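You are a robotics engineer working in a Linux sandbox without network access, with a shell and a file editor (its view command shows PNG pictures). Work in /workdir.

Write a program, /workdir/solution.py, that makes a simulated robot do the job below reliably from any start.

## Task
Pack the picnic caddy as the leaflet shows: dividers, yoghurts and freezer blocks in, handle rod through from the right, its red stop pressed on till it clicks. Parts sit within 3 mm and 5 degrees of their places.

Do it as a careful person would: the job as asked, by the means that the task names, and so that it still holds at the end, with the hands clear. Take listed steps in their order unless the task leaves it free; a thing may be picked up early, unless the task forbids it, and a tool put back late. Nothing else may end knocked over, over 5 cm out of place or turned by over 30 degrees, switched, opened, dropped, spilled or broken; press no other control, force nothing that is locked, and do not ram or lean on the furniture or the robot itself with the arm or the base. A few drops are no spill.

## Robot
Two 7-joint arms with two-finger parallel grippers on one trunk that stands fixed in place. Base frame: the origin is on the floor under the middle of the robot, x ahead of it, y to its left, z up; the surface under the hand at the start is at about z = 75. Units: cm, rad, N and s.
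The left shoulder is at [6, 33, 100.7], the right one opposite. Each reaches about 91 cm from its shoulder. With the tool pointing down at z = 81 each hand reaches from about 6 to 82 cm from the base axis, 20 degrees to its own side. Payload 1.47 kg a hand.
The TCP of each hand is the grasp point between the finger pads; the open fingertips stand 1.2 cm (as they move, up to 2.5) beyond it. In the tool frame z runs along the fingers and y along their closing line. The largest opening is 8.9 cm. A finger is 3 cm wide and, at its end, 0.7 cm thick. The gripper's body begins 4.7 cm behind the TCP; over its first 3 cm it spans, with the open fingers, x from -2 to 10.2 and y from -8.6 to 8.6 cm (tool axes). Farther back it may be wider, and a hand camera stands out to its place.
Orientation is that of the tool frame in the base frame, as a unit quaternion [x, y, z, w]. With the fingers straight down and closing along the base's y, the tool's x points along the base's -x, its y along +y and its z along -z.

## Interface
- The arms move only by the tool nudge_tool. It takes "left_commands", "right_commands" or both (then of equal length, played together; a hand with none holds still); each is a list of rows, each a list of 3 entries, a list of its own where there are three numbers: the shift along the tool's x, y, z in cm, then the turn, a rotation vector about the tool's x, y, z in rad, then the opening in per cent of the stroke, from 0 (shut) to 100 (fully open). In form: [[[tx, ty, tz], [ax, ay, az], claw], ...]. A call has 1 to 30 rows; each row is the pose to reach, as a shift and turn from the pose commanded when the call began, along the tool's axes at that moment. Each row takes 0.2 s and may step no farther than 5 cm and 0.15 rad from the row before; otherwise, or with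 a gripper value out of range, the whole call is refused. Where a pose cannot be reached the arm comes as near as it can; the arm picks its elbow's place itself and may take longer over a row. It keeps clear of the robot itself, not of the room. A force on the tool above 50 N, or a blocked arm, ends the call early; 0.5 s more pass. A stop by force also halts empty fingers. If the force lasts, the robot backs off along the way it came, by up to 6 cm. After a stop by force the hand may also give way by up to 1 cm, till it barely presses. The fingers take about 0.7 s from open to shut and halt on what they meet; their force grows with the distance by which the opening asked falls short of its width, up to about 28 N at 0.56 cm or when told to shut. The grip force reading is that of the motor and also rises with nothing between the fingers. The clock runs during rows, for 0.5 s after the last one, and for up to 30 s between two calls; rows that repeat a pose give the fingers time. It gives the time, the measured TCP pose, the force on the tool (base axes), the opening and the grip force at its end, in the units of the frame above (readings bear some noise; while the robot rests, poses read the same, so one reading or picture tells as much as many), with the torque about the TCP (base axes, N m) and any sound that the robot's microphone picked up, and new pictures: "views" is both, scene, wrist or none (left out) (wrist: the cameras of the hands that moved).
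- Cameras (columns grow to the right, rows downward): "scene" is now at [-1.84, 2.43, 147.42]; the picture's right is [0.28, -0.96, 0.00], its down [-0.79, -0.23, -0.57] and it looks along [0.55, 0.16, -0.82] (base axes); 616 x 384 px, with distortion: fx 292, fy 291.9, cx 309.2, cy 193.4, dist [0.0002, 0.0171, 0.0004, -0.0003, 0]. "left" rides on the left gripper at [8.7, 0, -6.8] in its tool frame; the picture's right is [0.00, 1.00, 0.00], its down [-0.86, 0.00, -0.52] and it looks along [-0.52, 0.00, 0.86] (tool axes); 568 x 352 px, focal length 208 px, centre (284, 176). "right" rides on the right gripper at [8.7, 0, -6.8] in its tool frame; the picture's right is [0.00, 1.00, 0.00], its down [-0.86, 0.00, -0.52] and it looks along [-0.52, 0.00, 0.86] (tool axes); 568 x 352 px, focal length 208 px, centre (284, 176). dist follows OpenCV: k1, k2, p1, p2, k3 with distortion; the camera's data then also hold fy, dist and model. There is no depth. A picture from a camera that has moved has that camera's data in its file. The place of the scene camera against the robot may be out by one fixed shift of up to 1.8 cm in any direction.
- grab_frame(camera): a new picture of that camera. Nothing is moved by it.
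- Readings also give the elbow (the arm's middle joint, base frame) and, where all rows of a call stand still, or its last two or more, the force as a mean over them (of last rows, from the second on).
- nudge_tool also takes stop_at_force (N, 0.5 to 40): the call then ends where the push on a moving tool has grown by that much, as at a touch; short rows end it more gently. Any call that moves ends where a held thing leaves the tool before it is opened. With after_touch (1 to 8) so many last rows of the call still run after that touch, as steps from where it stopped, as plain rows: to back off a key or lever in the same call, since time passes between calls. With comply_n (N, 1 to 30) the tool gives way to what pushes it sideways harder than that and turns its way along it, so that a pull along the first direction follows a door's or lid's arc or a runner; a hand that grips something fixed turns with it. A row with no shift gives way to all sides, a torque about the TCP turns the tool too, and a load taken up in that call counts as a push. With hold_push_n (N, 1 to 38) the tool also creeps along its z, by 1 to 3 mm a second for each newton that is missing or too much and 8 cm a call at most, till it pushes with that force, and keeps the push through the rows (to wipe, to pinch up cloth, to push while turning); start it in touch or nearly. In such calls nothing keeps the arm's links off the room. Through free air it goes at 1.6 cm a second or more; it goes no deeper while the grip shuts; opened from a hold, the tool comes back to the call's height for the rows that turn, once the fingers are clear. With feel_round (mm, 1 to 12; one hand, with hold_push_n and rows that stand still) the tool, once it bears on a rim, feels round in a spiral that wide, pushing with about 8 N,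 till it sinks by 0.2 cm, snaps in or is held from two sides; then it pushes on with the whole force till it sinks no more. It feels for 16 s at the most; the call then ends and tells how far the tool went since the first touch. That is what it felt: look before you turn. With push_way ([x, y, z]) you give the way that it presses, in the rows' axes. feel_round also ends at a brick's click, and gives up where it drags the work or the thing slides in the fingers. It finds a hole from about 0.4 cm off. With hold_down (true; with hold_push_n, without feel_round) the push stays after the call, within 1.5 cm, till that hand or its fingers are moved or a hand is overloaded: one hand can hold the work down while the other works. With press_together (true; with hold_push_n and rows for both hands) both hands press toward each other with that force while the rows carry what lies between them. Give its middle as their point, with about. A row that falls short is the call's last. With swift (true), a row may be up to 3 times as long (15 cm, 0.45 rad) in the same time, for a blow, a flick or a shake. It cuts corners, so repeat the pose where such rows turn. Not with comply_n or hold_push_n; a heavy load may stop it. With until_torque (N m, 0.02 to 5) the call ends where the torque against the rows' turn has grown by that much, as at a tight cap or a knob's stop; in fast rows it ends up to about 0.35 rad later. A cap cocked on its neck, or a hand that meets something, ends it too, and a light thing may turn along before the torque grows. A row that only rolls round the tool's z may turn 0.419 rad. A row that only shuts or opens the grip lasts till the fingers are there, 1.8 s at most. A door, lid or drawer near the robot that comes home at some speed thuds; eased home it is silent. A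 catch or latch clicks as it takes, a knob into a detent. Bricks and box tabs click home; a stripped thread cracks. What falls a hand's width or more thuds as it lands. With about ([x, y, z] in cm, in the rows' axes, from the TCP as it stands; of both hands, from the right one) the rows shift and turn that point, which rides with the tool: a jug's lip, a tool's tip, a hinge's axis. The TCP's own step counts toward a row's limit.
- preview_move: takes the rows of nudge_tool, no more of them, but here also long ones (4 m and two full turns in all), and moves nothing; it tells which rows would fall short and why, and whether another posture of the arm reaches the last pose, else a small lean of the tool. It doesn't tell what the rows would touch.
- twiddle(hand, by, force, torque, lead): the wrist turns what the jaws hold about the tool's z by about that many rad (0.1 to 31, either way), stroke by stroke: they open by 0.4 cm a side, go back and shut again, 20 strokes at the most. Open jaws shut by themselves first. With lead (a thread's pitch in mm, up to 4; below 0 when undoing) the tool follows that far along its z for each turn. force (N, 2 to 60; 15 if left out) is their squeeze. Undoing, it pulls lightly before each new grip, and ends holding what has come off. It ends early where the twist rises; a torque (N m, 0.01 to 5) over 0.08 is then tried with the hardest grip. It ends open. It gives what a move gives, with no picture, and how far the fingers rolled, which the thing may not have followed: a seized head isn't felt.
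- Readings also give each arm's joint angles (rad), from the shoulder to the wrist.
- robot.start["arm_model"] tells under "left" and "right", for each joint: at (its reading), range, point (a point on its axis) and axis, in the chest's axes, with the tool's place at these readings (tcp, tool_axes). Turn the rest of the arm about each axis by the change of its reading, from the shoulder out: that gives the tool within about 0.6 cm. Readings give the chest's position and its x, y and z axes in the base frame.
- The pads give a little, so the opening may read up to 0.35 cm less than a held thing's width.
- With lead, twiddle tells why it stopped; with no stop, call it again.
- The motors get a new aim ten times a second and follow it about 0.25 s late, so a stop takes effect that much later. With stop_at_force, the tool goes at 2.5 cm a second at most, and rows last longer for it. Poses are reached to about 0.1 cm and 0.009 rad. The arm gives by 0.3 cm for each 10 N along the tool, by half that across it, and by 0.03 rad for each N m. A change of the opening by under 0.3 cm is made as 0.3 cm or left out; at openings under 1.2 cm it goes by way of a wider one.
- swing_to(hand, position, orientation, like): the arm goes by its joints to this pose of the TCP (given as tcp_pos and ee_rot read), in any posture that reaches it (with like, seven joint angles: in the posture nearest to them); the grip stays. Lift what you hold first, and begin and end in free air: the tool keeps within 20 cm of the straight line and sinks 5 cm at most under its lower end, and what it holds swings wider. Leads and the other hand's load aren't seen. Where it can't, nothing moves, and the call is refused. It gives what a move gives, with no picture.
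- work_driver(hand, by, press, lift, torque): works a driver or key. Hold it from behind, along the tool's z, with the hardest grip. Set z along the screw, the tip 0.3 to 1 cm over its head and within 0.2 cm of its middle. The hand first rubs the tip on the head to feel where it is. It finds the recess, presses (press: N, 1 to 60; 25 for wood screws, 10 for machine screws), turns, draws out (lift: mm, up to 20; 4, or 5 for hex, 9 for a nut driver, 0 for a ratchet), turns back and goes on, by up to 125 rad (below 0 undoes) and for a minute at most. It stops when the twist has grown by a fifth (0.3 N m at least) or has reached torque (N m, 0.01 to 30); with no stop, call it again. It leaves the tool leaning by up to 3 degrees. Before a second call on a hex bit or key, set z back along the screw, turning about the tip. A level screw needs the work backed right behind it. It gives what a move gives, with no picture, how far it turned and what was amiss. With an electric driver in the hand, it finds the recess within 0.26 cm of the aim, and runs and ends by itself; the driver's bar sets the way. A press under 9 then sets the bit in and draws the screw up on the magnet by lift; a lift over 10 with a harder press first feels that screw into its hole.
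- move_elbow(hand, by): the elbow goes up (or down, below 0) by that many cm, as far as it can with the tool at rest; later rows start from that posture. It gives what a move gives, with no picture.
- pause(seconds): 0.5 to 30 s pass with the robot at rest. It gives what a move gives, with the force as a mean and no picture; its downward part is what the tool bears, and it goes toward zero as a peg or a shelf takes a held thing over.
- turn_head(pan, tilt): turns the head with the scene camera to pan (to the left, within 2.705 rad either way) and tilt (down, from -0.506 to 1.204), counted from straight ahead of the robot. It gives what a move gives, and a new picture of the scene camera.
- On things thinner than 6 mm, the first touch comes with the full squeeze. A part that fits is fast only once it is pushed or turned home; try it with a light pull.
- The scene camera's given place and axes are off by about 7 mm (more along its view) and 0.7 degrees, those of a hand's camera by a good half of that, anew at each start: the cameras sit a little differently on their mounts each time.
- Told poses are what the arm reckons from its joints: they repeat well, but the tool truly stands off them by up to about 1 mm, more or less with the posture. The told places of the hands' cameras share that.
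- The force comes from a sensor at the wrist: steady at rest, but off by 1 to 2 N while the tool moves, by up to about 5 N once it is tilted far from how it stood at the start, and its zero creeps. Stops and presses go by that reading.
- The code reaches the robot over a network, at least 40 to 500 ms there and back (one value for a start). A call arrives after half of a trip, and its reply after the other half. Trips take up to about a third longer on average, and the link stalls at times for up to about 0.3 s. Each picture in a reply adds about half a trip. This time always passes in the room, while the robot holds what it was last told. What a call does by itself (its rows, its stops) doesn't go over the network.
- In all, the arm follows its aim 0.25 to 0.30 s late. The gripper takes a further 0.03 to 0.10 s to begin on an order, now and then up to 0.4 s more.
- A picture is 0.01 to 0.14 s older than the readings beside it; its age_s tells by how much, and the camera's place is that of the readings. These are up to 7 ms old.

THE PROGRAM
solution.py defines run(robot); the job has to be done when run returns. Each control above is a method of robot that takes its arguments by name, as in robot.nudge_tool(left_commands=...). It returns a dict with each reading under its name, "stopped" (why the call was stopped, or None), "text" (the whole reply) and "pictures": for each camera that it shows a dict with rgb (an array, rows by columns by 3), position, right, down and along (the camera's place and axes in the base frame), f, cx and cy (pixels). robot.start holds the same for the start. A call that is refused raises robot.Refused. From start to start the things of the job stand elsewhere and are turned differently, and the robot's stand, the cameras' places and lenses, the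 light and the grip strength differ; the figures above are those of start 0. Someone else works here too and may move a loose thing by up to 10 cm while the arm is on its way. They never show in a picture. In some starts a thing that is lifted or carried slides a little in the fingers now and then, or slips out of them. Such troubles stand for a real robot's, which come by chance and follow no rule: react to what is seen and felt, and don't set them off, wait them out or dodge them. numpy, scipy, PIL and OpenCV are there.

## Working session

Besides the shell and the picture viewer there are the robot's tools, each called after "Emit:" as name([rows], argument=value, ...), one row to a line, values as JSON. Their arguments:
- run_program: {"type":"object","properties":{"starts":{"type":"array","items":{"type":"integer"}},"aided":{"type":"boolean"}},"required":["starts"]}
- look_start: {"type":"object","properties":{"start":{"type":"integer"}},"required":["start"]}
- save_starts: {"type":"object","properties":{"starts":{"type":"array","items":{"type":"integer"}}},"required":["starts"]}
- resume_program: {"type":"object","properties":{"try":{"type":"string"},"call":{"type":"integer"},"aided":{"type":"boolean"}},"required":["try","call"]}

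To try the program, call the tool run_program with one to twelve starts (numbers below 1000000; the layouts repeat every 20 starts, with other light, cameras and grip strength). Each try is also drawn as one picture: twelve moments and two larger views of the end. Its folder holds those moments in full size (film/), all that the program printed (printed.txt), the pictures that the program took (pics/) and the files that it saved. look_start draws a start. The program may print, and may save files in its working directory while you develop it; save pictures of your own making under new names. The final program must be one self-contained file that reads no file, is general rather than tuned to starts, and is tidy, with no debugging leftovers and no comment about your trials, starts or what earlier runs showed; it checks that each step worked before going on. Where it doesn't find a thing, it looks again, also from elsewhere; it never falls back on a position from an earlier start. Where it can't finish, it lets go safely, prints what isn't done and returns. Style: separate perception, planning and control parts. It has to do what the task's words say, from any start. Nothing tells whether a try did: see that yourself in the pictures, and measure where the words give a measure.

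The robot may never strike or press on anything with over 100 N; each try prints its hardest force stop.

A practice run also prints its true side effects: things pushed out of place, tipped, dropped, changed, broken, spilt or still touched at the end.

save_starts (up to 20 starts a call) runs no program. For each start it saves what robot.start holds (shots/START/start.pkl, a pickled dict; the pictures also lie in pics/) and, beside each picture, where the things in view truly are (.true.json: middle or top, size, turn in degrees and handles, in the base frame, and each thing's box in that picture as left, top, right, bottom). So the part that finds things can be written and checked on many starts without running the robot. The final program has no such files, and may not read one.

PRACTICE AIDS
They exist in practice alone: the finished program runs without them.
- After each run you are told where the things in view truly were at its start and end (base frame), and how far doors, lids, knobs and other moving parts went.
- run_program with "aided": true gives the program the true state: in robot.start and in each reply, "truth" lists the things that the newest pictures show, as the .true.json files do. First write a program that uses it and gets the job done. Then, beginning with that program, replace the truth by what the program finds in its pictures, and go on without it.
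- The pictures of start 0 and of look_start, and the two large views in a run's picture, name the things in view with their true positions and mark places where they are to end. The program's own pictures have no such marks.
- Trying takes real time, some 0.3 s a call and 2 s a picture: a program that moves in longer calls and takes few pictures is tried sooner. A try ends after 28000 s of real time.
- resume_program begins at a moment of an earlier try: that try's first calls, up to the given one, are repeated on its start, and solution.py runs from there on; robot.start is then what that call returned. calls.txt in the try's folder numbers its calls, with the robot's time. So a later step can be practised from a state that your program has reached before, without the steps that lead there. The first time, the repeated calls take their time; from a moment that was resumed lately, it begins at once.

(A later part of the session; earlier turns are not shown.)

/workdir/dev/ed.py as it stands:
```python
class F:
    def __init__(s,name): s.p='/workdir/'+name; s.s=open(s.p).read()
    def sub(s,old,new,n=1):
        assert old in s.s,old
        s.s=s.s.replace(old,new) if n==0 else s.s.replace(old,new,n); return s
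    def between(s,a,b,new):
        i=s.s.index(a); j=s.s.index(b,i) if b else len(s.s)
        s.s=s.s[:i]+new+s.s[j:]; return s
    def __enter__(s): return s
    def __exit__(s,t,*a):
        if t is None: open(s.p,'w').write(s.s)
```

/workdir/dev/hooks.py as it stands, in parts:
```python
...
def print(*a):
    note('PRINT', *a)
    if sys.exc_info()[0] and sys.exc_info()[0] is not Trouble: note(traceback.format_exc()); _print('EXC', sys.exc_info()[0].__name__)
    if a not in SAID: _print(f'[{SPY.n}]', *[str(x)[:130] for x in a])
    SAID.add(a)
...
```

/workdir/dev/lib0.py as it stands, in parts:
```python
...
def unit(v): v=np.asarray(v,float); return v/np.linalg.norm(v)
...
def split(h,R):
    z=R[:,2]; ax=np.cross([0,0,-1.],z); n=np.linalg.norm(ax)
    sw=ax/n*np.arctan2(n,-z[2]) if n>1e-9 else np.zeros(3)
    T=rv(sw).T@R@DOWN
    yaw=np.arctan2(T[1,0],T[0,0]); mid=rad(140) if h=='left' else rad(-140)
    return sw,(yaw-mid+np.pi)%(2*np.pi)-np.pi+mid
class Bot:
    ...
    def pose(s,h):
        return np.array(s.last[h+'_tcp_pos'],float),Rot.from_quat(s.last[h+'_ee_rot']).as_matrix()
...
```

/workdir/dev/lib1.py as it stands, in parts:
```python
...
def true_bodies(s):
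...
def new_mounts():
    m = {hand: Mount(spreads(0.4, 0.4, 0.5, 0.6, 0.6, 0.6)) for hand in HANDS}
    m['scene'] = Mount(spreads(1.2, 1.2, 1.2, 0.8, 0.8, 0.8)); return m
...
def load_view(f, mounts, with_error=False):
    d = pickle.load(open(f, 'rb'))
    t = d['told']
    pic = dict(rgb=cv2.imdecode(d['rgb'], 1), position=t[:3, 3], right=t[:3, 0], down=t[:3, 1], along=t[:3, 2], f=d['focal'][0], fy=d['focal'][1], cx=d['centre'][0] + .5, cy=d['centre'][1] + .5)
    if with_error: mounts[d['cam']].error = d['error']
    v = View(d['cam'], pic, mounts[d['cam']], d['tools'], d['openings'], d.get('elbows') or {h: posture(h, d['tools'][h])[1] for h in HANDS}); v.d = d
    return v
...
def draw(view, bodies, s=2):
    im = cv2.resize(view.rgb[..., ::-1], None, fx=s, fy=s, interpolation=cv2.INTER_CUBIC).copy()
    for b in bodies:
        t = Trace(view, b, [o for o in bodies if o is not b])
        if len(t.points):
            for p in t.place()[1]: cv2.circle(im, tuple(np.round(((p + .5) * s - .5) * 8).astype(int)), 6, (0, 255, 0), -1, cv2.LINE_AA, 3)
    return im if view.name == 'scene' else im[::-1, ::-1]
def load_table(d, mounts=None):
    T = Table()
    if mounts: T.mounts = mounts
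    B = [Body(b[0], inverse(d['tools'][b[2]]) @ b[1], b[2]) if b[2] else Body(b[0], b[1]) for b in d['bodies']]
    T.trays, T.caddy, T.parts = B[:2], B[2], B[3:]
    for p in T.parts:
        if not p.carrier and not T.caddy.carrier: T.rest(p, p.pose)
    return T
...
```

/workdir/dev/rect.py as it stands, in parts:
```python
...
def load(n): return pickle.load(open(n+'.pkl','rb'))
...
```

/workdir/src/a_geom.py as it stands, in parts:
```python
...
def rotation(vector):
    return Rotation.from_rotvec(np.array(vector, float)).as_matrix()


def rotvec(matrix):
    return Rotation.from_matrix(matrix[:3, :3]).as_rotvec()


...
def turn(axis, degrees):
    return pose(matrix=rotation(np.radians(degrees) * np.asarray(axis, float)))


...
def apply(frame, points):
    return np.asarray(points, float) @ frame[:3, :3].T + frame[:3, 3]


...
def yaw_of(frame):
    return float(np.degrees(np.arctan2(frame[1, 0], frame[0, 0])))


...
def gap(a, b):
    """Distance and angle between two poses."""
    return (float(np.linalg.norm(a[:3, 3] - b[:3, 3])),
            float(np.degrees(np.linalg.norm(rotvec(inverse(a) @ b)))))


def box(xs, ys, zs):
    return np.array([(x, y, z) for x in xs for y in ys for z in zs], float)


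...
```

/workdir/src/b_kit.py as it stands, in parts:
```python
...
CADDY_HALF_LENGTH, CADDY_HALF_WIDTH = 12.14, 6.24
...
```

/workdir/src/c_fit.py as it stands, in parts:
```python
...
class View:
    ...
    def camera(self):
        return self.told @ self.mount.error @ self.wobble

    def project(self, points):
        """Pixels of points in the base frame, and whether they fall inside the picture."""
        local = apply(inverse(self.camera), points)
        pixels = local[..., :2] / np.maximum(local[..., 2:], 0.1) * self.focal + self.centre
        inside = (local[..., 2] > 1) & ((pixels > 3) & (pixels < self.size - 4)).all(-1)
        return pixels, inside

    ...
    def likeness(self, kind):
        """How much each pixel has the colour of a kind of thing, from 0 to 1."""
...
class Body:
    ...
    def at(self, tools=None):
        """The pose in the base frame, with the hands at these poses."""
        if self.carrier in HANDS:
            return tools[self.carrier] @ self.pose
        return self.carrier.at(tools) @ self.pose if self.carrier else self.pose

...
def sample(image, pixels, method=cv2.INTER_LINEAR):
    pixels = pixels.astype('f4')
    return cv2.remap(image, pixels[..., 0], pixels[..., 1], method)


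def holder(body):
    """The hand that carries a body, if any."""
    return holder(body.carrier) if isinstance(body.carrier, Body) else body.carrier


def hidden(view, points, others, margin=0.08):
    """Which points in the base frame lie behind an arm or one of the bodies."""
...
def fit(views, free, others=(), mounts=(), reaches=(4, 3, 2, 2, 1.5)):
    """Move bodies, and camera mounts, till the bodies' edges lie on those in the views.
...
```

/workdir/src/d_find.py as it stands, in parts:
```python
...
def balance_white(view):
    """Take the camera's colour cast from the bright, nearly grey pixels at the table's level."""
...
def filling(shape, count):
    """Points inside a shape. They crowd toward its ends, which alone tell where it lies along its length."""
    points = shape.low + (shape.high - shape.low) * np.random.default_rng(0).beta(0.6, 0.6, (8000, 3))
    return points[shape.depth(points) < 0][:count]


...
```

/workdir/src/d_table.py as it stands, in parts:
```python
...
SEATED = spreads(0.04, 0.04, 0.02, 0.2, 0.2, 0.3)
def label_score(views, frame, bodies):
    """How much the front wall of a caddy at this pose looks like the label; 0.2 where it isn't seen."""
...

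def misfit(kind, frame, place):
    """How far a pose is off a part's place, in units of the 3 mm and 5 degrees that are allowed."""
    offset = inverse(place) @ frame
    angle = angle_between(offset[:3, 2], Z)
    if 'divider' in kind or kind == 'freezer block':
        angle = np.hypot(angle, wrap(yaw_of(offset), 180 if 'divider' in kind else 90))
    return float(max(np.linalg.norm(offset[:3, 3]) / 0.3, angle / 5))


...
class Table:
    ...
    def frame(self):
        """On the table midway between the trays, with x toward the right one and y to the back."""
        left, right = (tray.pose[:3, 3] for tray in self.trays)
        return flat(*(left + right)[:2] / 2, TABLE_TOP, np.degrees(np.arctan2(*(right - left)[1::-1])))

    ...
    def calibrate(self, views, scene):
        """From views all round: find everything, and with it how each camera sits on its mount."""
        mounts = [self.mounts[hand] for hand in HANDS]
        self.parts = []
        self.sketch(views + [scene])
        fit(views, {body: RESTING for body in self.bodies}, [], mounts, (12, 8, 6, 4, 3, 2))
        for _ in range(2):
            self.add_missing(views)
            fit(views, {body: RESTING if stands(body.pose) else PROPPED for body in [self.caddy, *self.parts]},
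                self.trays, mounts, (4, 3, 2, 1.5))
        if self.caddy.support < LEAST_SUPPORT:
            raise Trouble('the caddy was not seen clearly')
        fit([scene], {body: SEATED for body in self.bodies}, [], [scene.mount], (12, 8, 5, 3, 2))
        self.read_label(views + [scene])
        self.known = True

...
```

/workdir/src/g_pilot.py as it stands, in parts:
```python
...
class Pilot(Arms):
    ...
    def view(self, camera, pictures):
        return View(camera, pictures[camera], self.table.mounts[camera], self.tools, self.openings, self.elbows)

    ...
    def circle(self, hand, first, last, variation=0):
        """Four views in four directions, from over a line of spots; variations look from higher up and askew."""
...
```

Emit:
run_program(starts=[41,53,46,63], aided=true)

```text
start 41: the program ran to its end; ended at 350 s after 169 calls; force stops 0; side effects: none; picture: runs/025_start41/film.png
truly, at the start (base frame, cm): wooden picnic caddy middle [46.4, 20.5, 82.8], turned -86.0 degrees; short divider middle [42.6, 57.2, 77.8], turned -90.0 degrees; short divider middle [42.5, 42.4, 77.8], turned -90.0 degrees; short divider middle [37.6, 57.2, 77.8], turned -90.0 degrees; long divider middle [47.3, 49.7, 77.8], turned -90.0 degrees; handle rod middle [32.1, 49.9, 77.0], turned -75.0 degrees; sealed grape yoghurt middle [42.9, 0.2, 80.3], turned -90.0 degrees; sealed grape yoghurt middle [42.9, -7.4, 80.3], turned -90.0 degrees; sealed grape yoghurt middle [42.9, -15.0, 80.3], turned -90.0 degrees; blue freezer block middle [42.8, -22.6, 80.2], turned -90.0 degrees; sealed orange yoghurt middle [33.7, 0.3, 80.3], turned -90.0 degrees; sealed orange yoghurt middle [33.7, -7.3, 80.3], turned -90.0 degrees; sealed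 orange yoghurt middle [33.7, -14.9, 80.3], turned -90.0 degrees; blue freezer block middle [33.6, -22.5, 80.2], turned -90.0 degrees; red end stop middle [37.1, 42.4, 76.3], turned -90.0 degrees; right caddy tray middle [38.3, -11.1, 75.6], turned -90.0 degrees
truly, at the end (base frame, cm): wooden picnic caddy middle [46.4, 20.7, 82.8], turned -86.0 degrees; short divider middle [44.5, 57.7, 76.6], turned -91.0 degrees; short divider middle [46.0, 26.3, 78.1], turned -176.0 degrees; short divider middle [46.4, 20.7, 78.1], turned -176.0 degrees; long divider middle [47.4, 49.7, 77.8], turned -90.0 degrees; handle rod middle [32.1, 49.9, 77.0], turned -74.0 degrees; sealed grape yoghurt middle [42.9, 0.2, 80.3], turned -90.0 degrees; sealed grape yoghurt middle [42.9, -7.4, 80.3], turned -90.0 degrees; sealed grape yoghurt middle [42.9, -15.0, 80.3], turned -90.0 degrees; blue freezer block middle [42.8, -22.6, 80.2], turned -90.0 degrees; sealed orange yoghurt middle [33.7, 0.3, 80.3], turned -90.0 degrees; sealed orange yoghurt middle [33.7, -7.3, 80.3], turned -90.0 degrees; sealed orange yoghurt middle [33.7, -14.9, 80.3], turned -90.0 degrees; blue freezer block middle [33.6, -22.5, 80.2], turned -90.0 degrees; red end stop middle [37.1, 42.4, 76.3], turned -91.0 degrees; left caddy tray middle [39.4, 49.8, 75.9], turned -91.0 degrees
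[37] put in the short divider: the short divider slipped out of the left hand
[150] put in the short divider: there is no way to take the short divider
[169] Not done: put in the short divider; put in the long divider
calls 169 clock 350

start 53: the program ran to its end; ended at 683 s after 242 calls; force stops 0; side effects: none; picture: runs/025_start53/film.png
truly, at the start (base frame, cm): wooden picnic caddy middle [53.0, 5.0, 82.8], turned -96.0 degrees; short divider middle [46.9, 43.5, 77.8], turned -91.0 degrees; short divider middle [46.6, 28.7, 77.8], turned -91.0 degrees; short divider middle [41.9, 43.6, 77.8], turned -91.0 degrees; long divider middle [51.6, 36.0, 77.8], turned -91.0 degrees; handle rod middle [36.4, 36.3, 77.0], turned -75.0 degrees; sealed grape yoghurt middle [48.4, -14.1, 80.3], turned -92.0 degrees; sealed grape yoghurt middle [48.1, -21.6, 80.3], turned -92.0 degrees; sealed grape yoghurt middle [47.9, -29.2, 80.3], turned -92.0 degrees; blue freezer block middle [47.6, -36.8, 80.2], turned -92.0 degrees; sealed orange yoghurt middle [39.2, -13.7, 80.3], turned -92.0 degrees; sealed orange yoghurt middle [38.9, -21.3, 80.3], turned -92.0 degrees; sealed orange yoghurt middle [38.7, -28.9, 80.3], turned -92.0 degrees; blue freezer block middle [38.4, -36.5, 80.2], turned -92.0 degrees; red end stop middle [41.2, 28.8, 76.3], turned -91.0 degrees; right caddy tray middle [43.4, -25.3, 75.6], turned -92.0 degrees
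truly, at the end (base frame, cm): wooden picnic caddy middle [53.0, 5.2, 82.8], turned -96.0 degrees; short divider middle [53.6, 10.8, 78.1], turned -6.0 degrees; short divider middle [53.0, 5.2, 78.1], turned 174.0 degrees; short divider middle [63.4, -2.3, 75.2], turned 90.0 degrees; long divider middle [51.5, 36.1, 77.8], turned -91.0 degrees; handle rod middle [36.3, 36.3, 77.0], turned -87.0 degrees; sealed grape yoghurt middle [48.4, -14.1, 80.3], turned -92.0 degrees; sealed grape yoghurt middle [48.1, -21.6, 80.3], turned -92.0 degrees; sealed grape yoghurt middle [47.9, -29.2, 80.3], turned -92.0 degrees; blue freezer block middle [47.6, -36.8, 80.2], turned -92.0 degrees; sealed orange yoghurt middle [39.2, -13.7, 80.3], turned -92.0 degrees; sealed orange yoghurt middle [38.9, -21.3, 80.3], turned -92.0 degrees; sealed orange yoghurt middle [38.7, -28.9, 80.3], turned -92.0 degrees; blue freezer block middle [38.4, -36.5, 80.2], turned -92.0 degrees; red end stop middle [39.4, 28.7, 76.3], turned -93.0 degrees; left caddy tray middle [43.5, 36.2, 75.9], turned -91.0 degrees
[36] put in the short divider: the short divider slipped out of the left hand
[136] put in the short divider: the short divider is not between the fingers
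[160] put in the short divider: the left hand fell short by 0.1 cm (stopped in row 17 (left hand): the held thing left the tool; the com
[222] put in the short divider: there is no way to take the short divider
[242] Not done: put in the short divider; put in the long divider
calls 242 clock 682

start 46: the program ran to its end; ended at 517 s after 203 calls; force stops 0; side effects: none; picture: runs/025_start46/film.png
truly, at the start (base frame, cm): wooden picnic caddy middle [55.7, 1.1, 82.8], turned -86.0 degrees; short divider middle [46.2, 38.4, 77.8], turned -92.0 degrees; short divider middle [45.7, 23.6, 77.8], turned -92.0 degrees; short divider middle [41.2, 38.5, 77.8], turned -92.0 degrees; long divider middle [50.7, 30.8, 77.8], turned -92.0 degrees; handle rod middle [35.5, 31.3, 77.0], turned -76.0 degrees; sealed grape yoghurt middle [47.2, -20.2, 80.3], turned -87.0 degrees; sealed grape yoghurt middle [47.6, -27.8, 80.3], turned -87.0 degrees; sealed grape yoghurt middle [48.1, -35.4, 80.3], turned -87.0 degrees; blue freezer block middle [48.5, -43.0, 80.2], turned -87.0 degrees; sealed orange yoghurt middle [38.0, -20.7, 80.3], turned -87.0 degrees; sealed orange yoghurt middle [38.4, -28.3, 80.3], turned -87.0 degrees; sealed orange yoghurt middle [38.9, -35.9, 80.3], turned -87.0 degrees; blue freezer block middle [39.3, -43.5, 80.2], turned -87.0 degrees; red end stop middle [40.3, 23.8, 76.3], turned -92.0 degrees; right caddy tray middle [43.2, -31.8, 75.6], turned -87.0 degrees
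truly, at the end (base frame, cm): wooden picnic caddy middle [42.4, 1.4, 82.8], turned -89.0 degrees; short divider middle [46.2, 38.4, 77.8], turned -92.0 degrees; short divider middle [45.7, 23.6, 77.8], turned -92.0 degrees; short divider middle [41.2, 38.5, 77.8], turned -92.0 degrees; long divider middle [50.7, 30.8, 77.8], turned -92.0 degrees; handle rod middle [35.5, 31.3, 77.0], turned -76.0 degrees; sealed grape yoghurt middle [47.2, -20.2, 80.3], turned -87.0 degrees; sealed grape yoghurt middle [47.6, -27.8, 80.3], turned -87.0 degrees; sealed grape yoghurt middle [48.1, -35.4, 80.3], turned -87.0 degrees; blue freezer block middle [48.5, -43.0, 80.2], turned -87.0 degrees; sealed orange yoghurt middle [38.0, -20.7, 80.3], turned -87.0 degrees; sealed orange yoghurt middle [38.4, -28.3, 80.3], turned -87.0 degrees; sealed orange yoghurt middle [38.9, -35.9, 80.3], turned -87.0 degrees; blue freezer block middle [39.3, -43.5, 80.2], turned -87.0 degrees; red end stop middle [40.3, 23.8, 76.3], turned -92.0 degrees; left caddy tray middle [42.7, 31.1, 75.9], turned -92.0 degrees
[41] turn the label to the front: the caddy does not face the front
[60] turn the label to the front: the caddy is not where it was
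[203] Not done: turn the label to the front; put in the short divider; put in the short divider; put in the short divider; put in the lo
calls 203 clock 516

start 63: the program ran to its end; ended at 822 s after 466 calls; force stops 0; side effects: none; picture: runs/025_start63/film.png
truly, at the start (base frame, cm): wooden picnic caddy middle [52.6, 18.5, 82.8], turned -101.0 degrees; short divider middle [47.2, 56.3, 77.8], turned -94.0 degrees; short divider middle [46.2, 41.5, 77.8], turned -94.0 degrees; short divider middle [42.2, 56.7, 77.8], turned -94.0 degrees; long divider middle [51.5, 48.6, 77.8], turned -94.0 degrees; handle rod middle [36.3, 49.6, 77.0], turned -78.0 degrees; sealed grape yoghurt middle [48.5, -2.2, 80.3], turned -90.0 degrees; sealed grape yoghurt middle [48.5, -9.8, 80.3], turned -90.0 degrees; sealed grape yoghurt middle [48.5, -17.4, 80.3], turned -90.0 degrees; blue freezer block middle [48.5, -25.0, 80.2], turned -90.0 degrees; sealed orange yoghurt middle [39.3, -2.2, 80.3], turned -90.0 degrees; sealed orange yoghurt middle [39.3, -9.8, 80.3], turned -90.0 degrees; sealed orange yoghurt middle [39.3, -17.4, 80.3], turned -90.0 degrees; blue freezer block middle [39.3, -25.0, 80.2], turned -90.0 degrees; red end stop middle [40.8, 41.9, 76.3], turned -94.0 degrees; right caddy tray middle [43.9, -13.6, 75.6], turned -90.0 degrees
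truly, at the end (base frame, cm): wooden picnic caddy middle [48.4, 18.5, 82.8], turned -93.0 degrees; short divider middle [48.1, 12.8, 78.1], turned 177.0 degrees; short divider middle [48.7, 24.2, 78.1], turned -3.0 degrees; short divider middle [48.4, 18.5, 78.1], turned -3.0 degrees; long divider middle [48.4, 18.5, 78.1], turned -93.0 degrees; handle rod middle [36.3, 49.7, 77.0], turned -127.0 degrees; sealed grape yoghurt middle [48.5, -2.2, 80.3], turned -90.0 degrees; sealed grape yoghurt middle [48.5, -9.8, 80.3], turned -90.0 degrees; sealed grape yoghurt middle [48.5, -17.4, 80.3], turned -90.0 degrees; blue freezer block middle [48.5, -25.0, 80.2], turned -90.0 degrees; sealed orange yoghurt middle [39.3, -2.2, 80.3], turned -90.0 degrees; sealed orange yoghurt middle [39.3, -9.8, 80.3], turned -90.0 degrees; sealed orange yoghurt middle [39.3, -17.4, 80.3], turned -90.0 degrees; blue freezer block middle [39.3, -25.0, 80.2], turned -90.0 degrees; red end stop middle [40.8, 41.9, 76.3], turned -94.0 degrees; left caddy tray middle [43.5, 49.1, 75.9], turned -94.0 degrees
[53] put in the short divider: the short divider slipped out of the left hand
[163] put in the short divider: the short divider is not between the fingers
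[359] put in the short divider: it does not go into its grooves
[387] put in the short divider: the fingers met something on their way to the short divider
[466] The caddy is packed.
calls 466 clock 821
```

```bash
cd /workdir && grep -v "stops so far" runs/025_start46/notes.txt | head -40 | cut -c1-230; awk '$1>=26 && $1<=62' runs/025_start46/log.txt | cut -c1-170
```

```text
0 0 STEP find the kit
25 50 calibrated [] caddy [55.75  1.01] -86 | caddy err[ 0.05 -0.09  0.09] tilt 0 | orange err[ 0.05 -0.03  0.03] tilt 0 | orange err[-0.02 -0.04  0.02] tilt 0 | orange err[ 0.   -0.04  0.02] tilt 0 | grape  err[0.02 0.   0.02] ti
25 50 STEP turn the label to the front
25 50   turn 0.01 left [ 0.   -5.84  5.18] to [52.25  0.98]
29 91   see l | caddy s0.96 d0.06/0.2 err[ 0.1 -0.1  0.1] tilt 0
31 95   feel left 7 False short [ 0.03 -0.02 -0.01] [ 0.  -0.1  0.2]
32 97   grip left caddy asked 0 got 0.8 28.1
36 104   feel left 5 False short [0.02 0.02 0.06] [-0.1 -0.1 -3.5]
37 107   feel left 4 True short [0.02 0.   1.06] [-0.8  0.7 -1.4]
41 110   see l+s | caddy s0.87 d0.06/0.1 err[-0.07 -0.18  0.05] tilt 0
41 110 PRINT turn the label to the front: the caddy does not face the front
41 110 RECOVER
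44 110   see s+l+r | caddy s0.87 d0.02/0.0 err[-0.07 -0.16  0.05] tilt 0
44 110   see s+l+r | orange yoghurt s0.81 d0.09/0.0 err[ 0.13 -0.    0.03] tilt 0 | orange yoghurt s0.79 d0.06/0.0 err[ 0.02 -0.01  0.02] tilt 0 | orange yoghurt s0.75 d0.06/0.0 err[ 0.06 -0.03  0.02] tilt 0 | grape yoghurt s0.76 
44 110 FORGET grape yoghurt [ 47.19 -20.2   80.29]
52 137   see r+r+r+r | caddy s0.98 d0.22/0.2 err[-0.02  0.05  0.05] tilt 0
52 137   see r+r+r+r | orange yoghurt s0.95 d0.11/0.1 err[0.02 0.03 0.04] tilt 0 | orange yoghurt s0.90 d0.07/0.1 err[-0.05 -0.01  0.02] tilt 0 | orange yoghurt s0.95 d0.10/0.1 err[-0.02  0.03  0.02] tilt 0 | grape yoghurt s0.88 d
52 137   rest grape yoghurt  [ 47.16 -20.17  80.3 ] [-0. -0.  1.] 0.92
52 137   turn 0.5 left [ 0.   -5.84  5.18] to [48.78  1.12]
60 162   see l | caddy s0.44 d0.00/0.0 err[ 9.88 -0.05  0.05] tilt 0
60 162 PRINT turn the label to the front: the caddy is not where it was
60 162 RECOVER
64 165   see s+l+r | caddy s0.46 d0.00/0.0 err[ 9.88 -0.05  0.05] tilt 0
64 165   see s+l+r | caddy s0.82 d1.12/0.9 err[ 0.04 -0.16  0.08] tilt 0
64 165   see s+l+r | orange yoghurt s0.77 d0.09/0.0 err[0.11 0.01 0.04] tilt 0 | orange yoghurt s0.75 d0.05/0.0 err[-0.01 -0.01  0.02] tilt 0 | orange yoghurt s0.76 d0.06/0.0 err[0.04 0.04 0.02] tilt 0 | grape yoghurt s0.66 d3.85/
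64 165 FORGET grape yoghurt [ 47.16 -20.17  80.3 ]
72 190   see r+r+r+r | caddy s0.97 d0.22/0.1 err[0.   0.06 0.06] tilt 0
72 190   see r+r+r+r | orange yoghurt s0.95 d0.11/0.0 err[0.   0.03 0.05] tilt 0 | orange yoghurt s0.90 d0.06/0.1 err[-0.07 -0.    0.02] tilt 0 | orange yoghurt s0.92 d0.08/0.0 err[-0.04  0.03  0.04] tilt 0 | grape yoghurt s0.34 d
72 190 FORGET grape yoghurt [ 44.68 -30.29  80.32]
72 190   rest grape yoghurt  [ 47.15 -20.17  80.29] [-0. -0.  1.] 0.92
72 190   rest grape yoghurt  [ 47.58 -27.78  80.31] [-0.  0.  1.] 0.84
72 190   turn 0.59 right [ 0.   -5.84  5.18] to [42.4   1.26]
78 211   see r | caddy s1.00 d0.07/0.1 err[-0.   -0.02  0.07] tilt 0
80 215   feel right 7 False short [-0.02  0.05  0.02] [ 0.2 -0.5  0.3]
81 217   grip right caddy asked 0 got 0.8 28.3
86 231   feel right 5 False short [-0.07 -0.04  0.  ] [ 0.  -0.7 -3.6]
87 234   feel right 4 True short [-0.03  0.05  1.05] [ 0.3 -1.1 -2.1]
87 234   rest caddy  [42.4   1.26 75.  ] [0. 0. 1.] 1.0
91 237   see r+s | caddy s0.85 d0.10/0.1 err[0.09 0.11 0.07] tilt 0
91 237 PRINT turn the label to the front: the caddy does not face the front
26 nudge_tool 82.3 {} ('L', 2, [41.98, 39.55, 103.98], [-0.59, 37.0, 129.41], -0.892, 3.0, [-0.1, -0.1, -0.2]) 
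27 nudge_tool 86.1 {} ('L', 15, [49.86, 0.63, 95.34], [15.89, 25.22, 127.71], -0.878, 3.0, [-0.1, 0.1, -0.1]) 
28 nudge_tool 91.3 {'stop_at_force': 10} ('L', 12, [49.88, 0.61, 84.9], [18.49, 23.28, 125.9], -0.88, 3.0, [0.1, 0.0, 0.0]) 
30 nudge_tool 92.8 {} ('L', 2, [49.94, 0.69, 83.69], [18.81, 23.09, 125.71], -0.885, 3.0, [0.1, -0.2, 0.1]) 
31 nudge_tool 95.4 {'stop_at_force': 7} ('L', 9, [49.99, 0.6, 80.21], [20.2, 22.08, 124.51], -0.881, 3.0, [0.0, -0.1, 0.2]) 
32 nudge_tool 96.8 {} ('L', 2, [49.98, 0.6, 80.24], [20.2, 22.08, 124.51], -0.883, 0.8, [-0.5, 0.1, 0.4]) 
33 nudge_tool 98.6 {} ('L', 5, [49.92, 0.62, 82.99], [19.3, 22.9, 125.3], -0.883, 0.8, [-0.1, -0.1, -3.9]) 
34 nudge_tool 101.1 {} ('L', 9, [46.42, 0.88, 82.99], [17.29, 23.9, 126.72], -0.887, 0.8, [0.1, 0.0, -3.6]) 
35 nudge_tool 102.3 {} ('L', 2, [46.42, 0.87, 82.98], [17.4, 23.92, 126.71], -0.892, 0.8, [-0.1, -0.1, -3.5]) 
36 nudge_tool 103.8 {'stop_at_force': 5} ('L', 4, [46.43, 0.92, 81.26], [18.0, 23.4, 126.22], -0.892, 0.8, [-0.1, -0.1, -3.5]) 
37 nudge_tool 107.0 {'stop_at_force': 4} ('L', 18, [46.43, 0.9, 80.26], [18.3, 23.1, 125.9], -0.885, 0.8, [-0.8, 0.7, -1.4]) STOP
38 nudge_tool 108.6 {} ('L', 2, [46.42, 0.96, 80.25], [18.4, 23.11, 125.9], -0.899, 2.96, [0.0, -0.1, -0.1]) 
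39 nudge_tool 110.5 {} ('L', 6, [46.44, 0.98, 89.6], [15.22, 25.79, 127.99], -0.897, 2.96, [0.0, -0.1, -0.3]) 
45 nudge_tool 122.9 {} ('R', 19, [47.18, -20.19, 99.05], [5.79, -36.61, 130.19], -1.991, 8.88, [0.2, -0.3, -0.1]) 
47 nudge_tool 127.6 {} ('R', 18, [47.23, -20.27, 98.9], [7.53, -34.13, 130.4], -0.654, 8.88, [0.2, -0.2, 0.2]) 
49 nudge_tool 132.3 {} ('R', 18, [47.2, -20.1, 99.03], [10.3, -32.32, 130.09], 0.761, 8.88, [0.6, -0.2, 0.1]) 
51 nudge_tool 136.8 {} ('R', 16, [47.18, -20.21, 99.0], [7.39, -33.91, 130.41], 2.304, 8.88, [0.1, -0.4, 0.2]) 
53 nudge_tool 143.8 {} ('R', 14, [44.84, -31.57, 101.89], [2.9, -39.01, 129.7], 0.559, 8.88, [0.3, -0.3, 0.3]) 
54 nudge_tool 146.9 {} ('R', 12, [43.33, -40.03, 104.02], [0.99, -44.51, 127.71], -0.681, 8.88, [0.5, -0.3, 0.1]) 
55 move_elbow 148.6 {'hand': 'right', 'by': 3.432017366482583} ('R', 0, [43.34, -40.02, 104.0], [0.71, -37.81, 129.61], -0.874, 8.88, [0.2, -0.2, -0.1]) 
56 nudge_tool 149.8 {} ('L', 2, [46.44, 0.98, 89.59], [15.3, 25.79, 128.0], -0.897, 2.96, [-0.1, 0.0, -0.2]) 
57 nudge_tool 153.6 {} ('L', 15, [52.26, 1.06, 95.21], [17.11, 24.19, 126.92], 0.579, 2.96, [-0.7, 0.1, -0.3]) 
58 nudge_tool 157.3 {} ('L', 15, [58.1, 1.21, 95.09], [20.21, 20.3, 123.5], 2.007, 2.96, [-0.1, 0.0, -0.2]) 
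59 nudge_tool 162.4 {'stop_at_force': 10} ('L', 12, [58.09, 1.24, 84.82], [21.49, 18.69, 121.71], 1.981, 2.96, [-0.1, 0.1, -0.2]) 
61 nudge_tool 164.8 {} ('L', 5, [58.14, 1.29, 92.15], [20.41, 20.08, 123.3], 2.004, 2.96, [-0.1, -0.1, -0.3]) 
```

View /workdir/runs/025_start46/film.png

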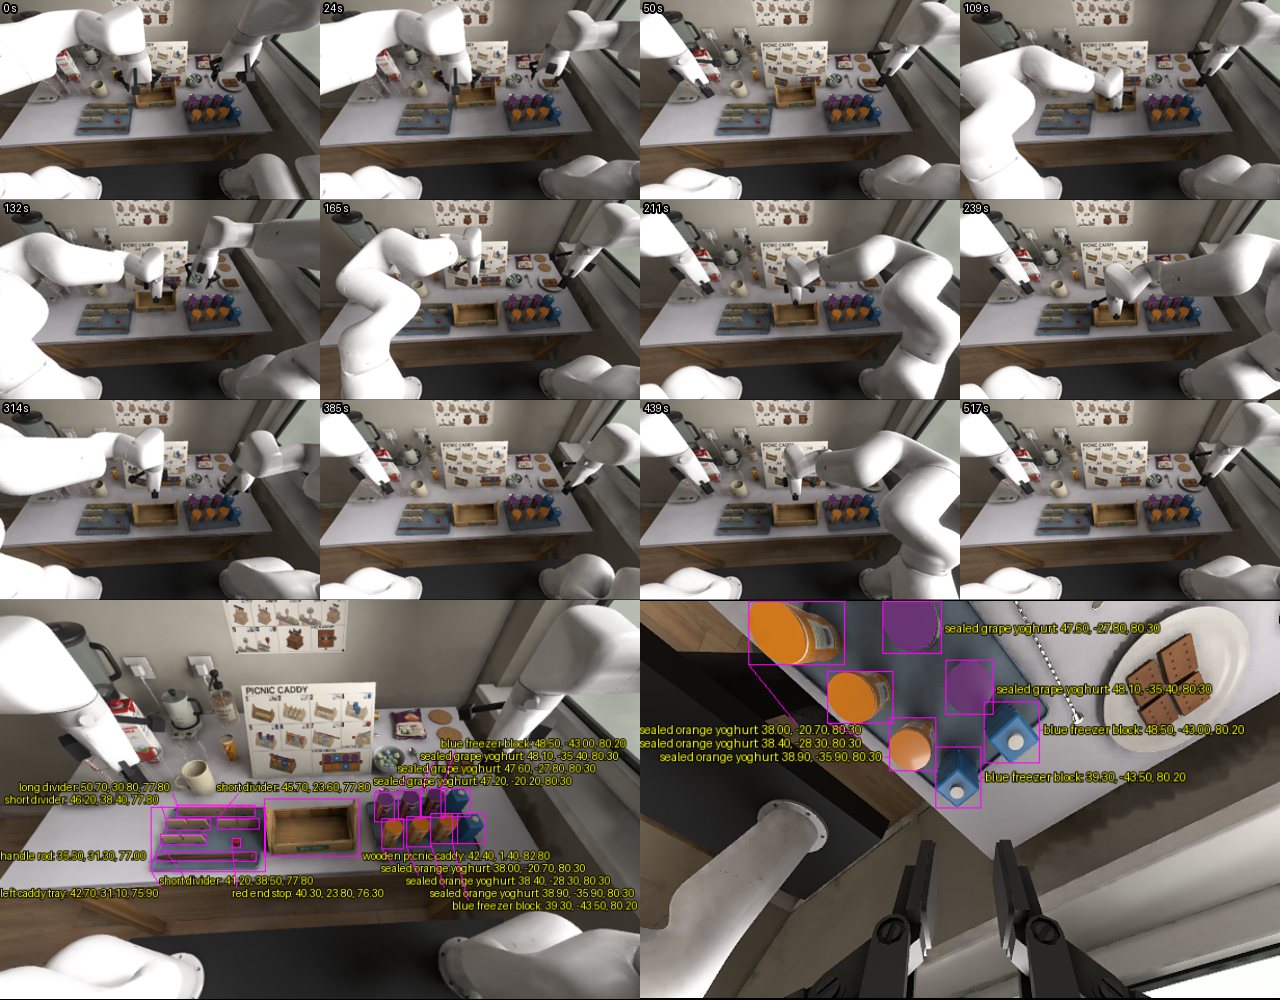

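```bash
cd /workdir && export OMP_NUM_THREADS=1 OPENBLAS_NUM_THREADS=1; cat > dev/k9.py <<'EOF'
# label evidence on logged views
exec(open('/workdir/dev/lib1.py').read())
def ev(view, frame, bodies):
    points = apply(frame, box(np.linspace(-3.5, 3.5, 8), (-CADDY_HALF_WIDTH - 0.1,), np.linspace(2.3, 3.8, 4)))
    pixels, inside = view.project(points); toward = view.camera[:3, 3] - points
    area = np.maximum(0, unit(toward) @ -frame[:3, 1] - 0.15) * 30 ** 2 / (toward ** 2).sum(1)
    area *= inside & ~hidden(view, points, bodies)
    return np.mean(area), np.mean(area * sample(view.likeness('label'), pixels[None])[0]) / max(np.mean(area), 1e-9)
for run in sorted(sum((glob.glob(f'/workdir/runs/{a}*') for a in sys.argv[1:]), [])):
    fs = sorted(glob.glob(run + '/v*.pkl'))
    if len(fs) < 14: continue
    M = new_mounts(); last = load_view(fs[12], M, True); d = last.d
    if 'gains' not in d: continue
    for f in fs[12:]:
        v = load_view(f, M, True)
    M0 = M; V = [load_view(f, M) for f in fs[3:12]]
    for v in V: v.mount.gains = v.d['gains']
    T = load_table(d, M); s = int(run.split('start')[1]); true = [b for b in true_bodies(s) if b.kind == 'caddy'][0].pose
    fr = min((T.caddy.pose, T.caddy.pose @ turn(Z, 180)), key=lambda p: gap(p, true)[1])
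    print(run[14:], round(yaw_of(true)), 'F', *[f'{v.name[0]}{a:.2f}:{b:.2f}' for v in V for a, b in [ev(v, fr, T.bodies)] if a > 0.005], '| B', *[f'{v.name[0]}{a:.2f}:{b:.2f}' for v in V for a, b in [ev(v, fr @ turn(Z, 180), T.bodies)] if a > 0.005], flush=True)
EOF
timeout 550 python dev/k9.py 019 020 022 023 024 025; python - <<'EOF'
import pickle, cv2
ims=[]
for n in (25,41,91):
    d=pickle.load(open(f'/workdir/runs/025_start46/v{n:04d}.pkl','rb')); im=cv2.imdecode(d['rgb'],1)[...,::-1]
    ims.append(cv2.resize(im[130:260,220:400],None,fx=3,fy=3,interpolation=cv2.INTER_CUBIC)); print(d['cam'],d['gains'])
import numpy as np; cv2.imwrite('/tmp/a.png',np.hstack(ims))
EOF
```

```text
019_start0 130 F l0.01:1.00 l0.18:0.99 | B r0.09:0.00 r0.01:0.00 r0.17:0.00 s0.04:0.00
019_start2 -88 F s0.05:0.68 | B
019_start3 -101 F s0.04:0.98 | B
019_start4 -170 F l0.30:0.95 l0.38:0.99 l0.18:0.98 | B r0.21:0.00 r0.38:0.00 r0.30:0.00
019_start5 -95 F s0.05:0.00 | B
019_start6 -86 F r0.02:0.84 s0.05:0.97 | B
020_start27 -95 F s0.05:0.96 | B
020_start28 145 F l0.01:0.84 l0.29:0.99 l0.02:0.67 | B r0.17:0.00 r0.26:0.00 s0.03:0.00
020_start29 -85 F r0.08:0.92 s0.05:0.99 | B
020_start30 138 F l0.27:1.00 l0.02:0.76 | B r0.15:0.00 r0.25:0.00 s0.02:0.00
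020_start31 -81 F s0.05:0.96 | B
020_start32 -103 F s0.05:0.95 | B
022_start35 -92 F s0.05:0.99 | B
022_start42 -88 F s0.05:0.65 | B
022_start44 -170 F l0.18:0.95 l0.33:0.99 l0.27:0.96 | B r0.20:0.00 r0.38:0.00 r0.30:0.00
022_start47 -95 F s0.05:0.23 | B
023_start48 145 F l0.03:0.81 l0.30:0.98 l0.04:0.56 | B r0.17:0.00 r0.26:0.00 s0.02:0.00
023_start49 -85 F s0.05:0.00 | B
023_start50 138 F l0.27:1.00 l0.03:0.60 | B r0.14:0.00 r0.25:0.00 s0.02:0.00
024_start41 -86 F s0.05:0.96 | B
024_start53 -96 F s0.05:0.95 | B
024_start55 -92 F s0.05:0.98 | B
024_start62 -88 F s0.05:0.99 | B
025_start41 -86 F s0.05:0.96 | B
025_start46 -86 F r0.01:0.72 s0.05:0.11 | B
025_start53 -96 F s0.05:0.95 | B
025_start63 -101 F s0.04:0.98 | B
scene [0.99650955 1.0091324  0.9935065 ]
scene [0.99650955 1.0091324  0.9935065 ]
scene [0.99650955 1.0091324  0.9935065 ]
```

View /tmp/a.png

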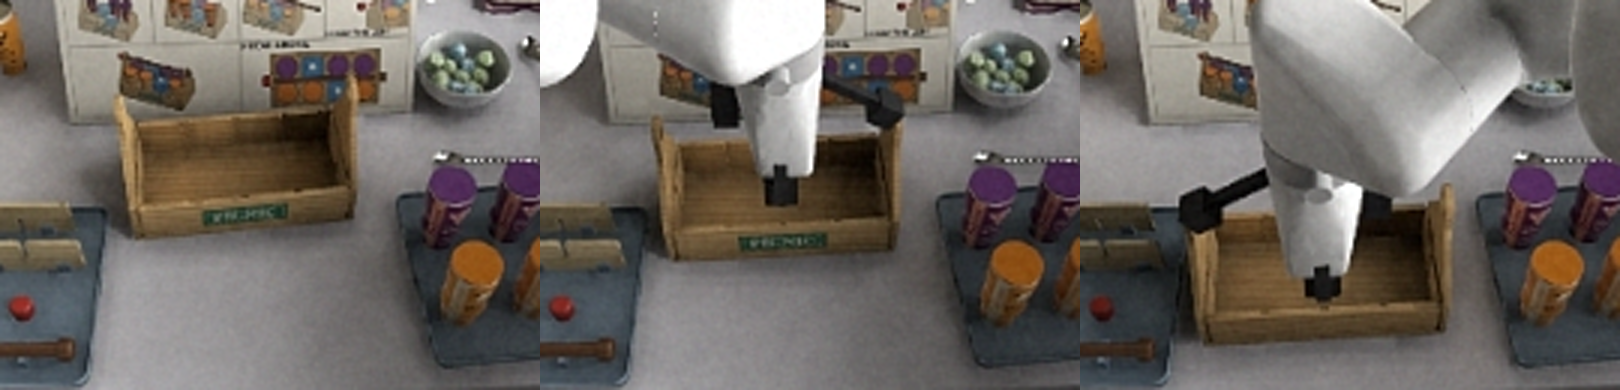

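```bash
cd /workdir && export OMP_NUM_THREADS=1 OPENBLAS_NUM_THREADS=1; cat > /tmp/t.py <<'EOF'
exec(open('/workdir/dev/lib1.py').read())
M=new_mounts(); v=load_view('/workdir/runs/025_start46/v0041.pkl',M,True); v.mount.gains=v.d['gains']; T=load_table(v.d,M)
print(v.mount.error[:3,3], np.degrees(rotvec(v.mount.error)))
a=draw(v,T.bodies,4)[4*130:4*290,4*150:4*480]
L=cv2.resize((v.likeness('label')*255).astype('u1'),None,fx=4,fy=4,interpolation=cv2.INTER_NEAREST); L=np.dstack([L]*3)
fr=T.caddy.pose
for p in v.project(apply(fr, box(np.linspace(-3.5, 3.5, 8), (-CADDY_HALF_WIDTH - 0.1,), np.linspace(2.3, 3.8, 4))))[0]: cv2.circle(L,tuple(np.round((p+.5)*4).astype(int)),1,(0,0,255),-1)
cv2.imwrite('/tmp/a.png',np.vstack([a,L[4*180:4*240,4*150:4*480]]))
print(v.rgb[208:214,292:308:3].reshape(6,-1))
EOF
python /tmp/t.py
```

```text
[-4.46  3.3  -4.08] [2.53 2.1  1.85]
[[88 83 61 72 67 47 54 56 37 42 47 30 45 53 34 35 43 26]
 [51 59 42 72 78 64 54 65 51 66 80 65 57 75 59 39 53 39]
 [74 86 73 80 89 81 35 50 38 68 83 69 62 78 63 45 57 45]
 [55 67 56 67 76 66 46 61 47 53 68 53 56 67 54 46 55 41]
 [40 48 34 48 55 43 34 41 27 51 59 41 43 48 34 38 41 24]
 [63 62 47 56 52 38 55 50 36 74 72 53 68 63 46 74 69 52]]
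```

View /tmp/a.png

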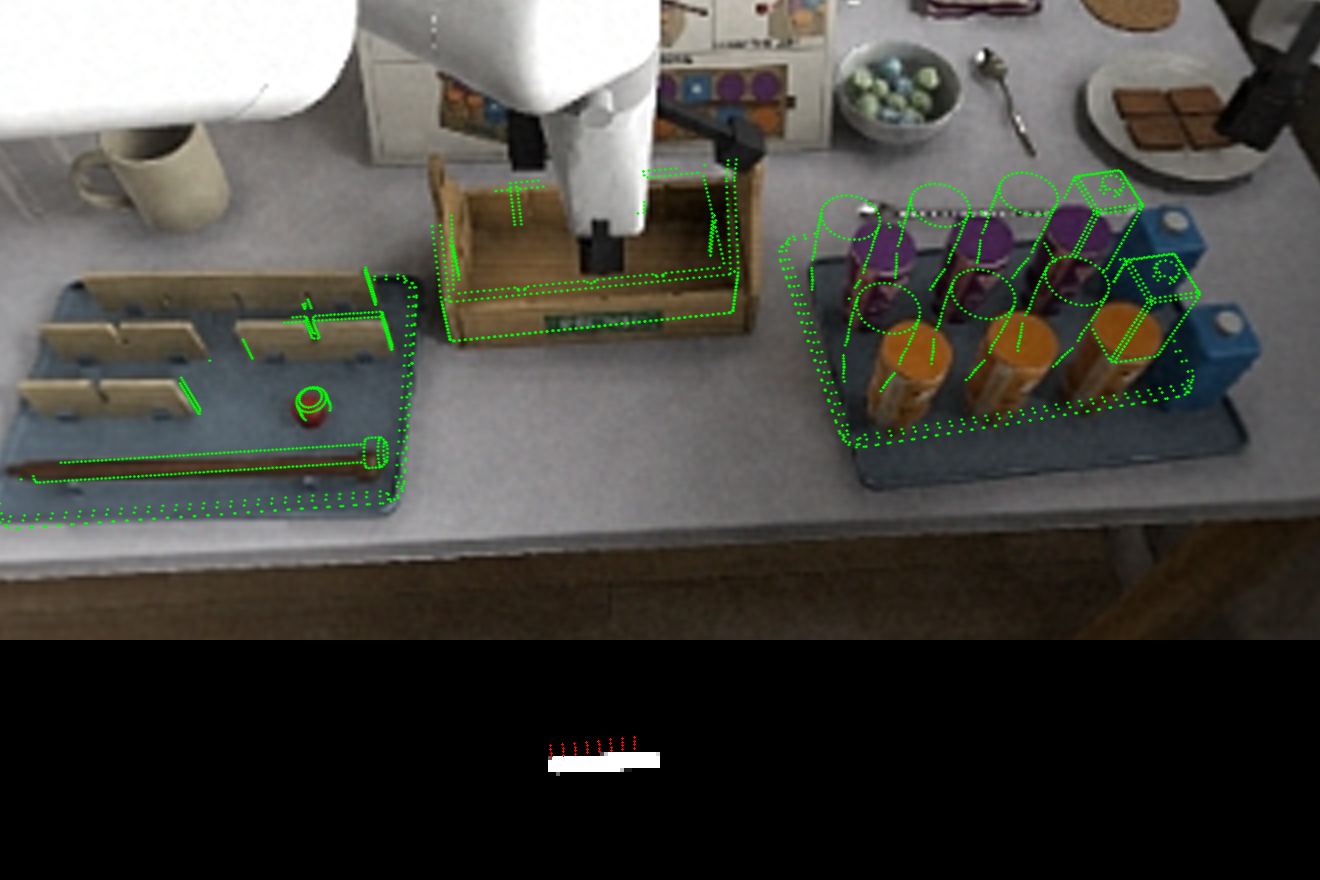

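```bash
cd /workdir && export OMP_NUM_THREADS=1 OPENBLAS_NUM_THREADS=1; python - <<'EOF'
import sys; sys.path.insert(0,'dev')
from ed import F
with F('src/d_table.py') as f:
    f.sub("def misfit(kind",'''def aim_roughly(view, bodies):
    """Turn a camera on its mount till known bodies fall on their colours."""
    slides = np.stack(np.meshgrid(*[np.arange(-24, 25)] * 2), -1).reshape(-1, 1, 2)
    pixels = {body: view.project(apply(body.at(), filling(body.shape, 100)))[0] for body in bodies}
    scores = sum(sample(view.likeness(body.kind), pixels[body] + slides).mean(1) for body in bodies)
    across, down = slides[scores.argmax(), 0] / view.focal
    view.mount.error = view.mount.error @ pose(matrix=rotation((down, -across, 0)))


def misfit(kind''')
    f.sub("        fit([scene], {body: SEATED for body in self.bodies}, [], [scene.mount], (12, 8, 5, 3, 2))",
          "        aim_roughly(scene, self.bodies)\n        fit([scene], {body: SEATED for body in self.bodies}, [], [scene.mount], (5, 4, 3, 2, 2))")
EOF
cat > dev/k10.py <<'EOF'
# scene calibration, old and new, on logged surveys (bodies as the run had them)
exec(open('/workdir/dev/lib1.py').read())
def one(run):
    fs = sorted(glob.glob(run + '/v*.pkl'))
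    if len(fs) < 14: return ''
    out = run[14:]
    for mode in (0, 1):
        M = new_mounts(); d = load_view(fs[12], M).d; T = load_table(d, M); v = load_view(fs[11], M)
        if v.name != 'scene' or any(holder(b) for b in T.bodies): return ''
        balance_white(load_view(fs[0], M))
        if mode: aim_roughly(v, T.bodies)
        fit([v], {b: SEATED for b in T.bodies}, [], [v.mount], (5, 4, 3, 2, 2) if mode else (12, 8, 5, 3, 2))
        sc = max(label_score([v], T.caddy.pose @ turn(Z, a), T.bodies) for a in (0, 180))
        out += f' | {v.mount.error[:3, 3].round(1)} {np.degrees(rotvec(v.mount.error)).round(1)} s{np.mean([b.support for b in T.bodies]):.2f} L{sc:.2f}'
    return out
if __name__ == '__main__':
    import multiprocessing as mp
    cv2.setNumThreads(1)
    with mp.Pool(2) as p:
        for r in p.imap(one, sorted(sum((glob.glob(f'/workdir/runs/{a}*') for a in sys.argv[1:]), []))):
            if r: print(r, flush=True)
EOF
python dev/k10.py 018 019 020 021 022 023 024 025
```

```text
018_start1 | [ 0.2  0.3 -1.1] [-0.1 -0.4 -0.6] s0.93 L0.58 | [ 0.2  0.3 -1.1] [-0.1 -0.4 -0.6] s0.94 L0.58
018_start14 | [ 1.2 -0.2 -1.8] [-0.1  0.4  0.2] s0.89 L0.56 | [ 1.1 -0.2 -1.8] [-0.2  0.5  0.2] s0.90 L0.56
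019_start0 | [ 0.3 -0.4 -0.2] [-0.6 -0.1  0.1] s0.93 L0.20 | [ 0.3 -0.4 -0.1] [-0.6 -0.1  0.1] s0.94 L0.20
019_start2 | [ 0.7  0.8 -0.6] [ 0.3  0.3 -0.2] s0.95 L0.59 | [ 0.7  0.8 -0.6] [ 0.2  0.3 -0.2] s0.95 L0.59
019_start3 | [-0.3 -0.7 -0.4] [-0.1  0.1 -0.6] s0.94 L0.55 | [-0.2 -0.8 -0.4] [-0.1  0.1 -0.6] s0.94 L0.55
019_start4 | [-1.  -0.7 -0.2] [ 0.7 -0.3  0.5] s0.94 L0.20 | [-1.  -0.8 -0.2] [ 0.7 -0.3  0.5] s0.94 L0.20
019_start5 | [-0.6 -1.2  0.6] [0.2 0.  0.1] s0.92 L0.58 | [-0.6 -1.2  0.6] [0.2 0.  0.2] s0.92 L0.58
019_start6 | [-1.3 -0.  -0.9] [ 0.4 -0.8  0.4] s0.94 L0.59 | [-1.3 -0.1 -0.9] [ 0.3 -0.8  0.4] s0.94 L0.59
020_start27 | [ 0.9  0.8 -1.2] [ 0.6 -0.  -0.8] s0.93 L0.57 | [ 1.   0.7 -1.1] [ 0.6 -0.1 -0.8] s0.93 L0.57
020_start28 | [-1.   0.4 -1.8] [0.6 0.1 0.4] s0.91 L0.20 | [-1.   0.4 -1.8] [0.6 0.1 0.4] s0.91 L0.20
020_start29 | [-1.7 -1.  -1.4] [-0.1  0.2  0.6] s0.94 L0.59 | [-1.7 -1.  -1.4] [-0.1  0.2  0.6] s0.94 L0.59
020_start30 | [-0.5  0.6 -1.2] [0.1 0.3 0.6] s0.94 L0.20 | [-0.5  0.6 -1.1] [0.  0.3 0.6] s0.94 L0.20
020_start31 | [-0.1 -1.6 -0.1] [ 0.5  0.2 -0.5] s0.94 L0.57 | [-0.1 -1.6 -0.1] [ 0.5  0.2 -0.5] s0.95 L0.57
020_start32 | [ 0.4 -0.7  0.5] [ 0.1 -0.3  0.3] s0.95 L0.56 | [ 0.4 -0.7  0.5] [ 0.  -0.3  0.3] s0.96 L0.56
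021_start13 | [-0.6  0.9 -0.7] [ 0.2 -0.1 -0.6] s0.95 L0.60 | [-0.6  0.8 -0.7] [ 0.2 -0.1 -0.6] s0.95 L0.60
021_start5 | [-0.6 -1.3  0.6] [0.2 0.  0.2] s0.92 L0.58 | [-0.6 -1.3  0.6] [0.2 0.  0.2] s0.92 L0.58
022_start35 | [1.5 0.1 0.1] [0.2 0.4 0.5] s0.96 L0.60 | [1.5 0.1 0.1] [0.2 0.4 0.5] s0.96 L0.60
022_start42 | [0.3 0.5 0.5] [0.7 0.  0.8] s0.95 L0.61 | [0.3 0.5 0.5] [0.7 0.  0.8] s0.94 L0.60
022_start44 | [-0.9  0.4 -2.2] [ 0.3 -0.6 -0.1] s0.95 L0.20 | [-0.9  0.5 -2.2] [ 0.3 -0.6 -0.1] s0.95 L0.20
022_start47 | [-2.  -0.2 -0.1] [ 0.6  0.4 -0.1] s0.93 L0.59 | [-2.  -0.3 -0.1] [ 0.6  0.4 -0.1] s0.93 L0.59
023_start48 | [-0.7 -0.4 -0.5] [-0.2 -0.1 -0.1] s0.95 L0.20 | [-0.7 -0.4 -0.5] [-0.2 -0.1 -0.1] s0.95 L0.20
023_start49 | [ 0.9  0.3 -0.7] [ 0.9 -0.6 -0.2] s0.91 L0.20 | [ 0.9  0.3 -0.6] [ 0.9 -0.6 -0.2] s0.91 L0.20
023_start50 | [ 0.8  0.2 -0.2] [-0.3 -0.2  0. ] s0.95 L0.20 | [ 0.8  0.2 -0.2] [-0.3 -0.2  0. ] s0.95 L0.20
024_start41 | [ 0.8  0.1 -0.2] [-0.1  0.6  0.6] s0.95 L0.57 | [ 0.8  0.1 -0.1] [-0.1  0.6  0.6] s0.95 L0.57
024_start53 | [ 0.2  1.1 -2.8] [ 0.6 -0.9  0.6] s0.94 L0.57 | [ 0.2  1.1 -2.8] [ 0.6 -0.9  0.6] s0.94 L0.57
024_start55 | [ 1.3  1.1 -1.9] [ 0.8 -0.6 -0.6] s0.95 L0.59 | [ 1.3  1.1 -1.9] [ 0.7 -0.6 -0.6] s0.96 L0.59
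024_start62 | [-0.  -0.7  0.3] [ 0.6 -0.3 -0.6] s0.94 L0.60 | [ 0.  -0.7  0.3] [ 0.6 -0.3 -0.5] s0.94 L0.60
025_start41 | [ 0.8  0.2 -0.2] [-0.1  0.6  0.6] s0.94 L0.57 | [ 0.8  0.1 -0.1] [-0.1  0.6  0.6] s0.94 L0.57
025_start46 | [-4.7  2.9 -4. ] [2.3 2.3 1.9] s0.53 L0.20 | [-1.4 -1.3  0.6] [ 0.4 -0.8 -1. ] s0.93 L0.60
025_start53 | [ 0.2  1.1 -2.8] [ 0.6 -0.8  0.6] s0.95 L0.57 | [ 0.2  1.  -2.8] [ 0.6 -0.9  0.6] s0.95 L0.57
025_start63 | [-0.1  1.4 -1. ] [ 0.4  0.4 -0. ] s0.95 L0.56 | [-0.1  1.3 -1. ] [ 0.4  0.4 -0. ] s0.95 L0.56
```

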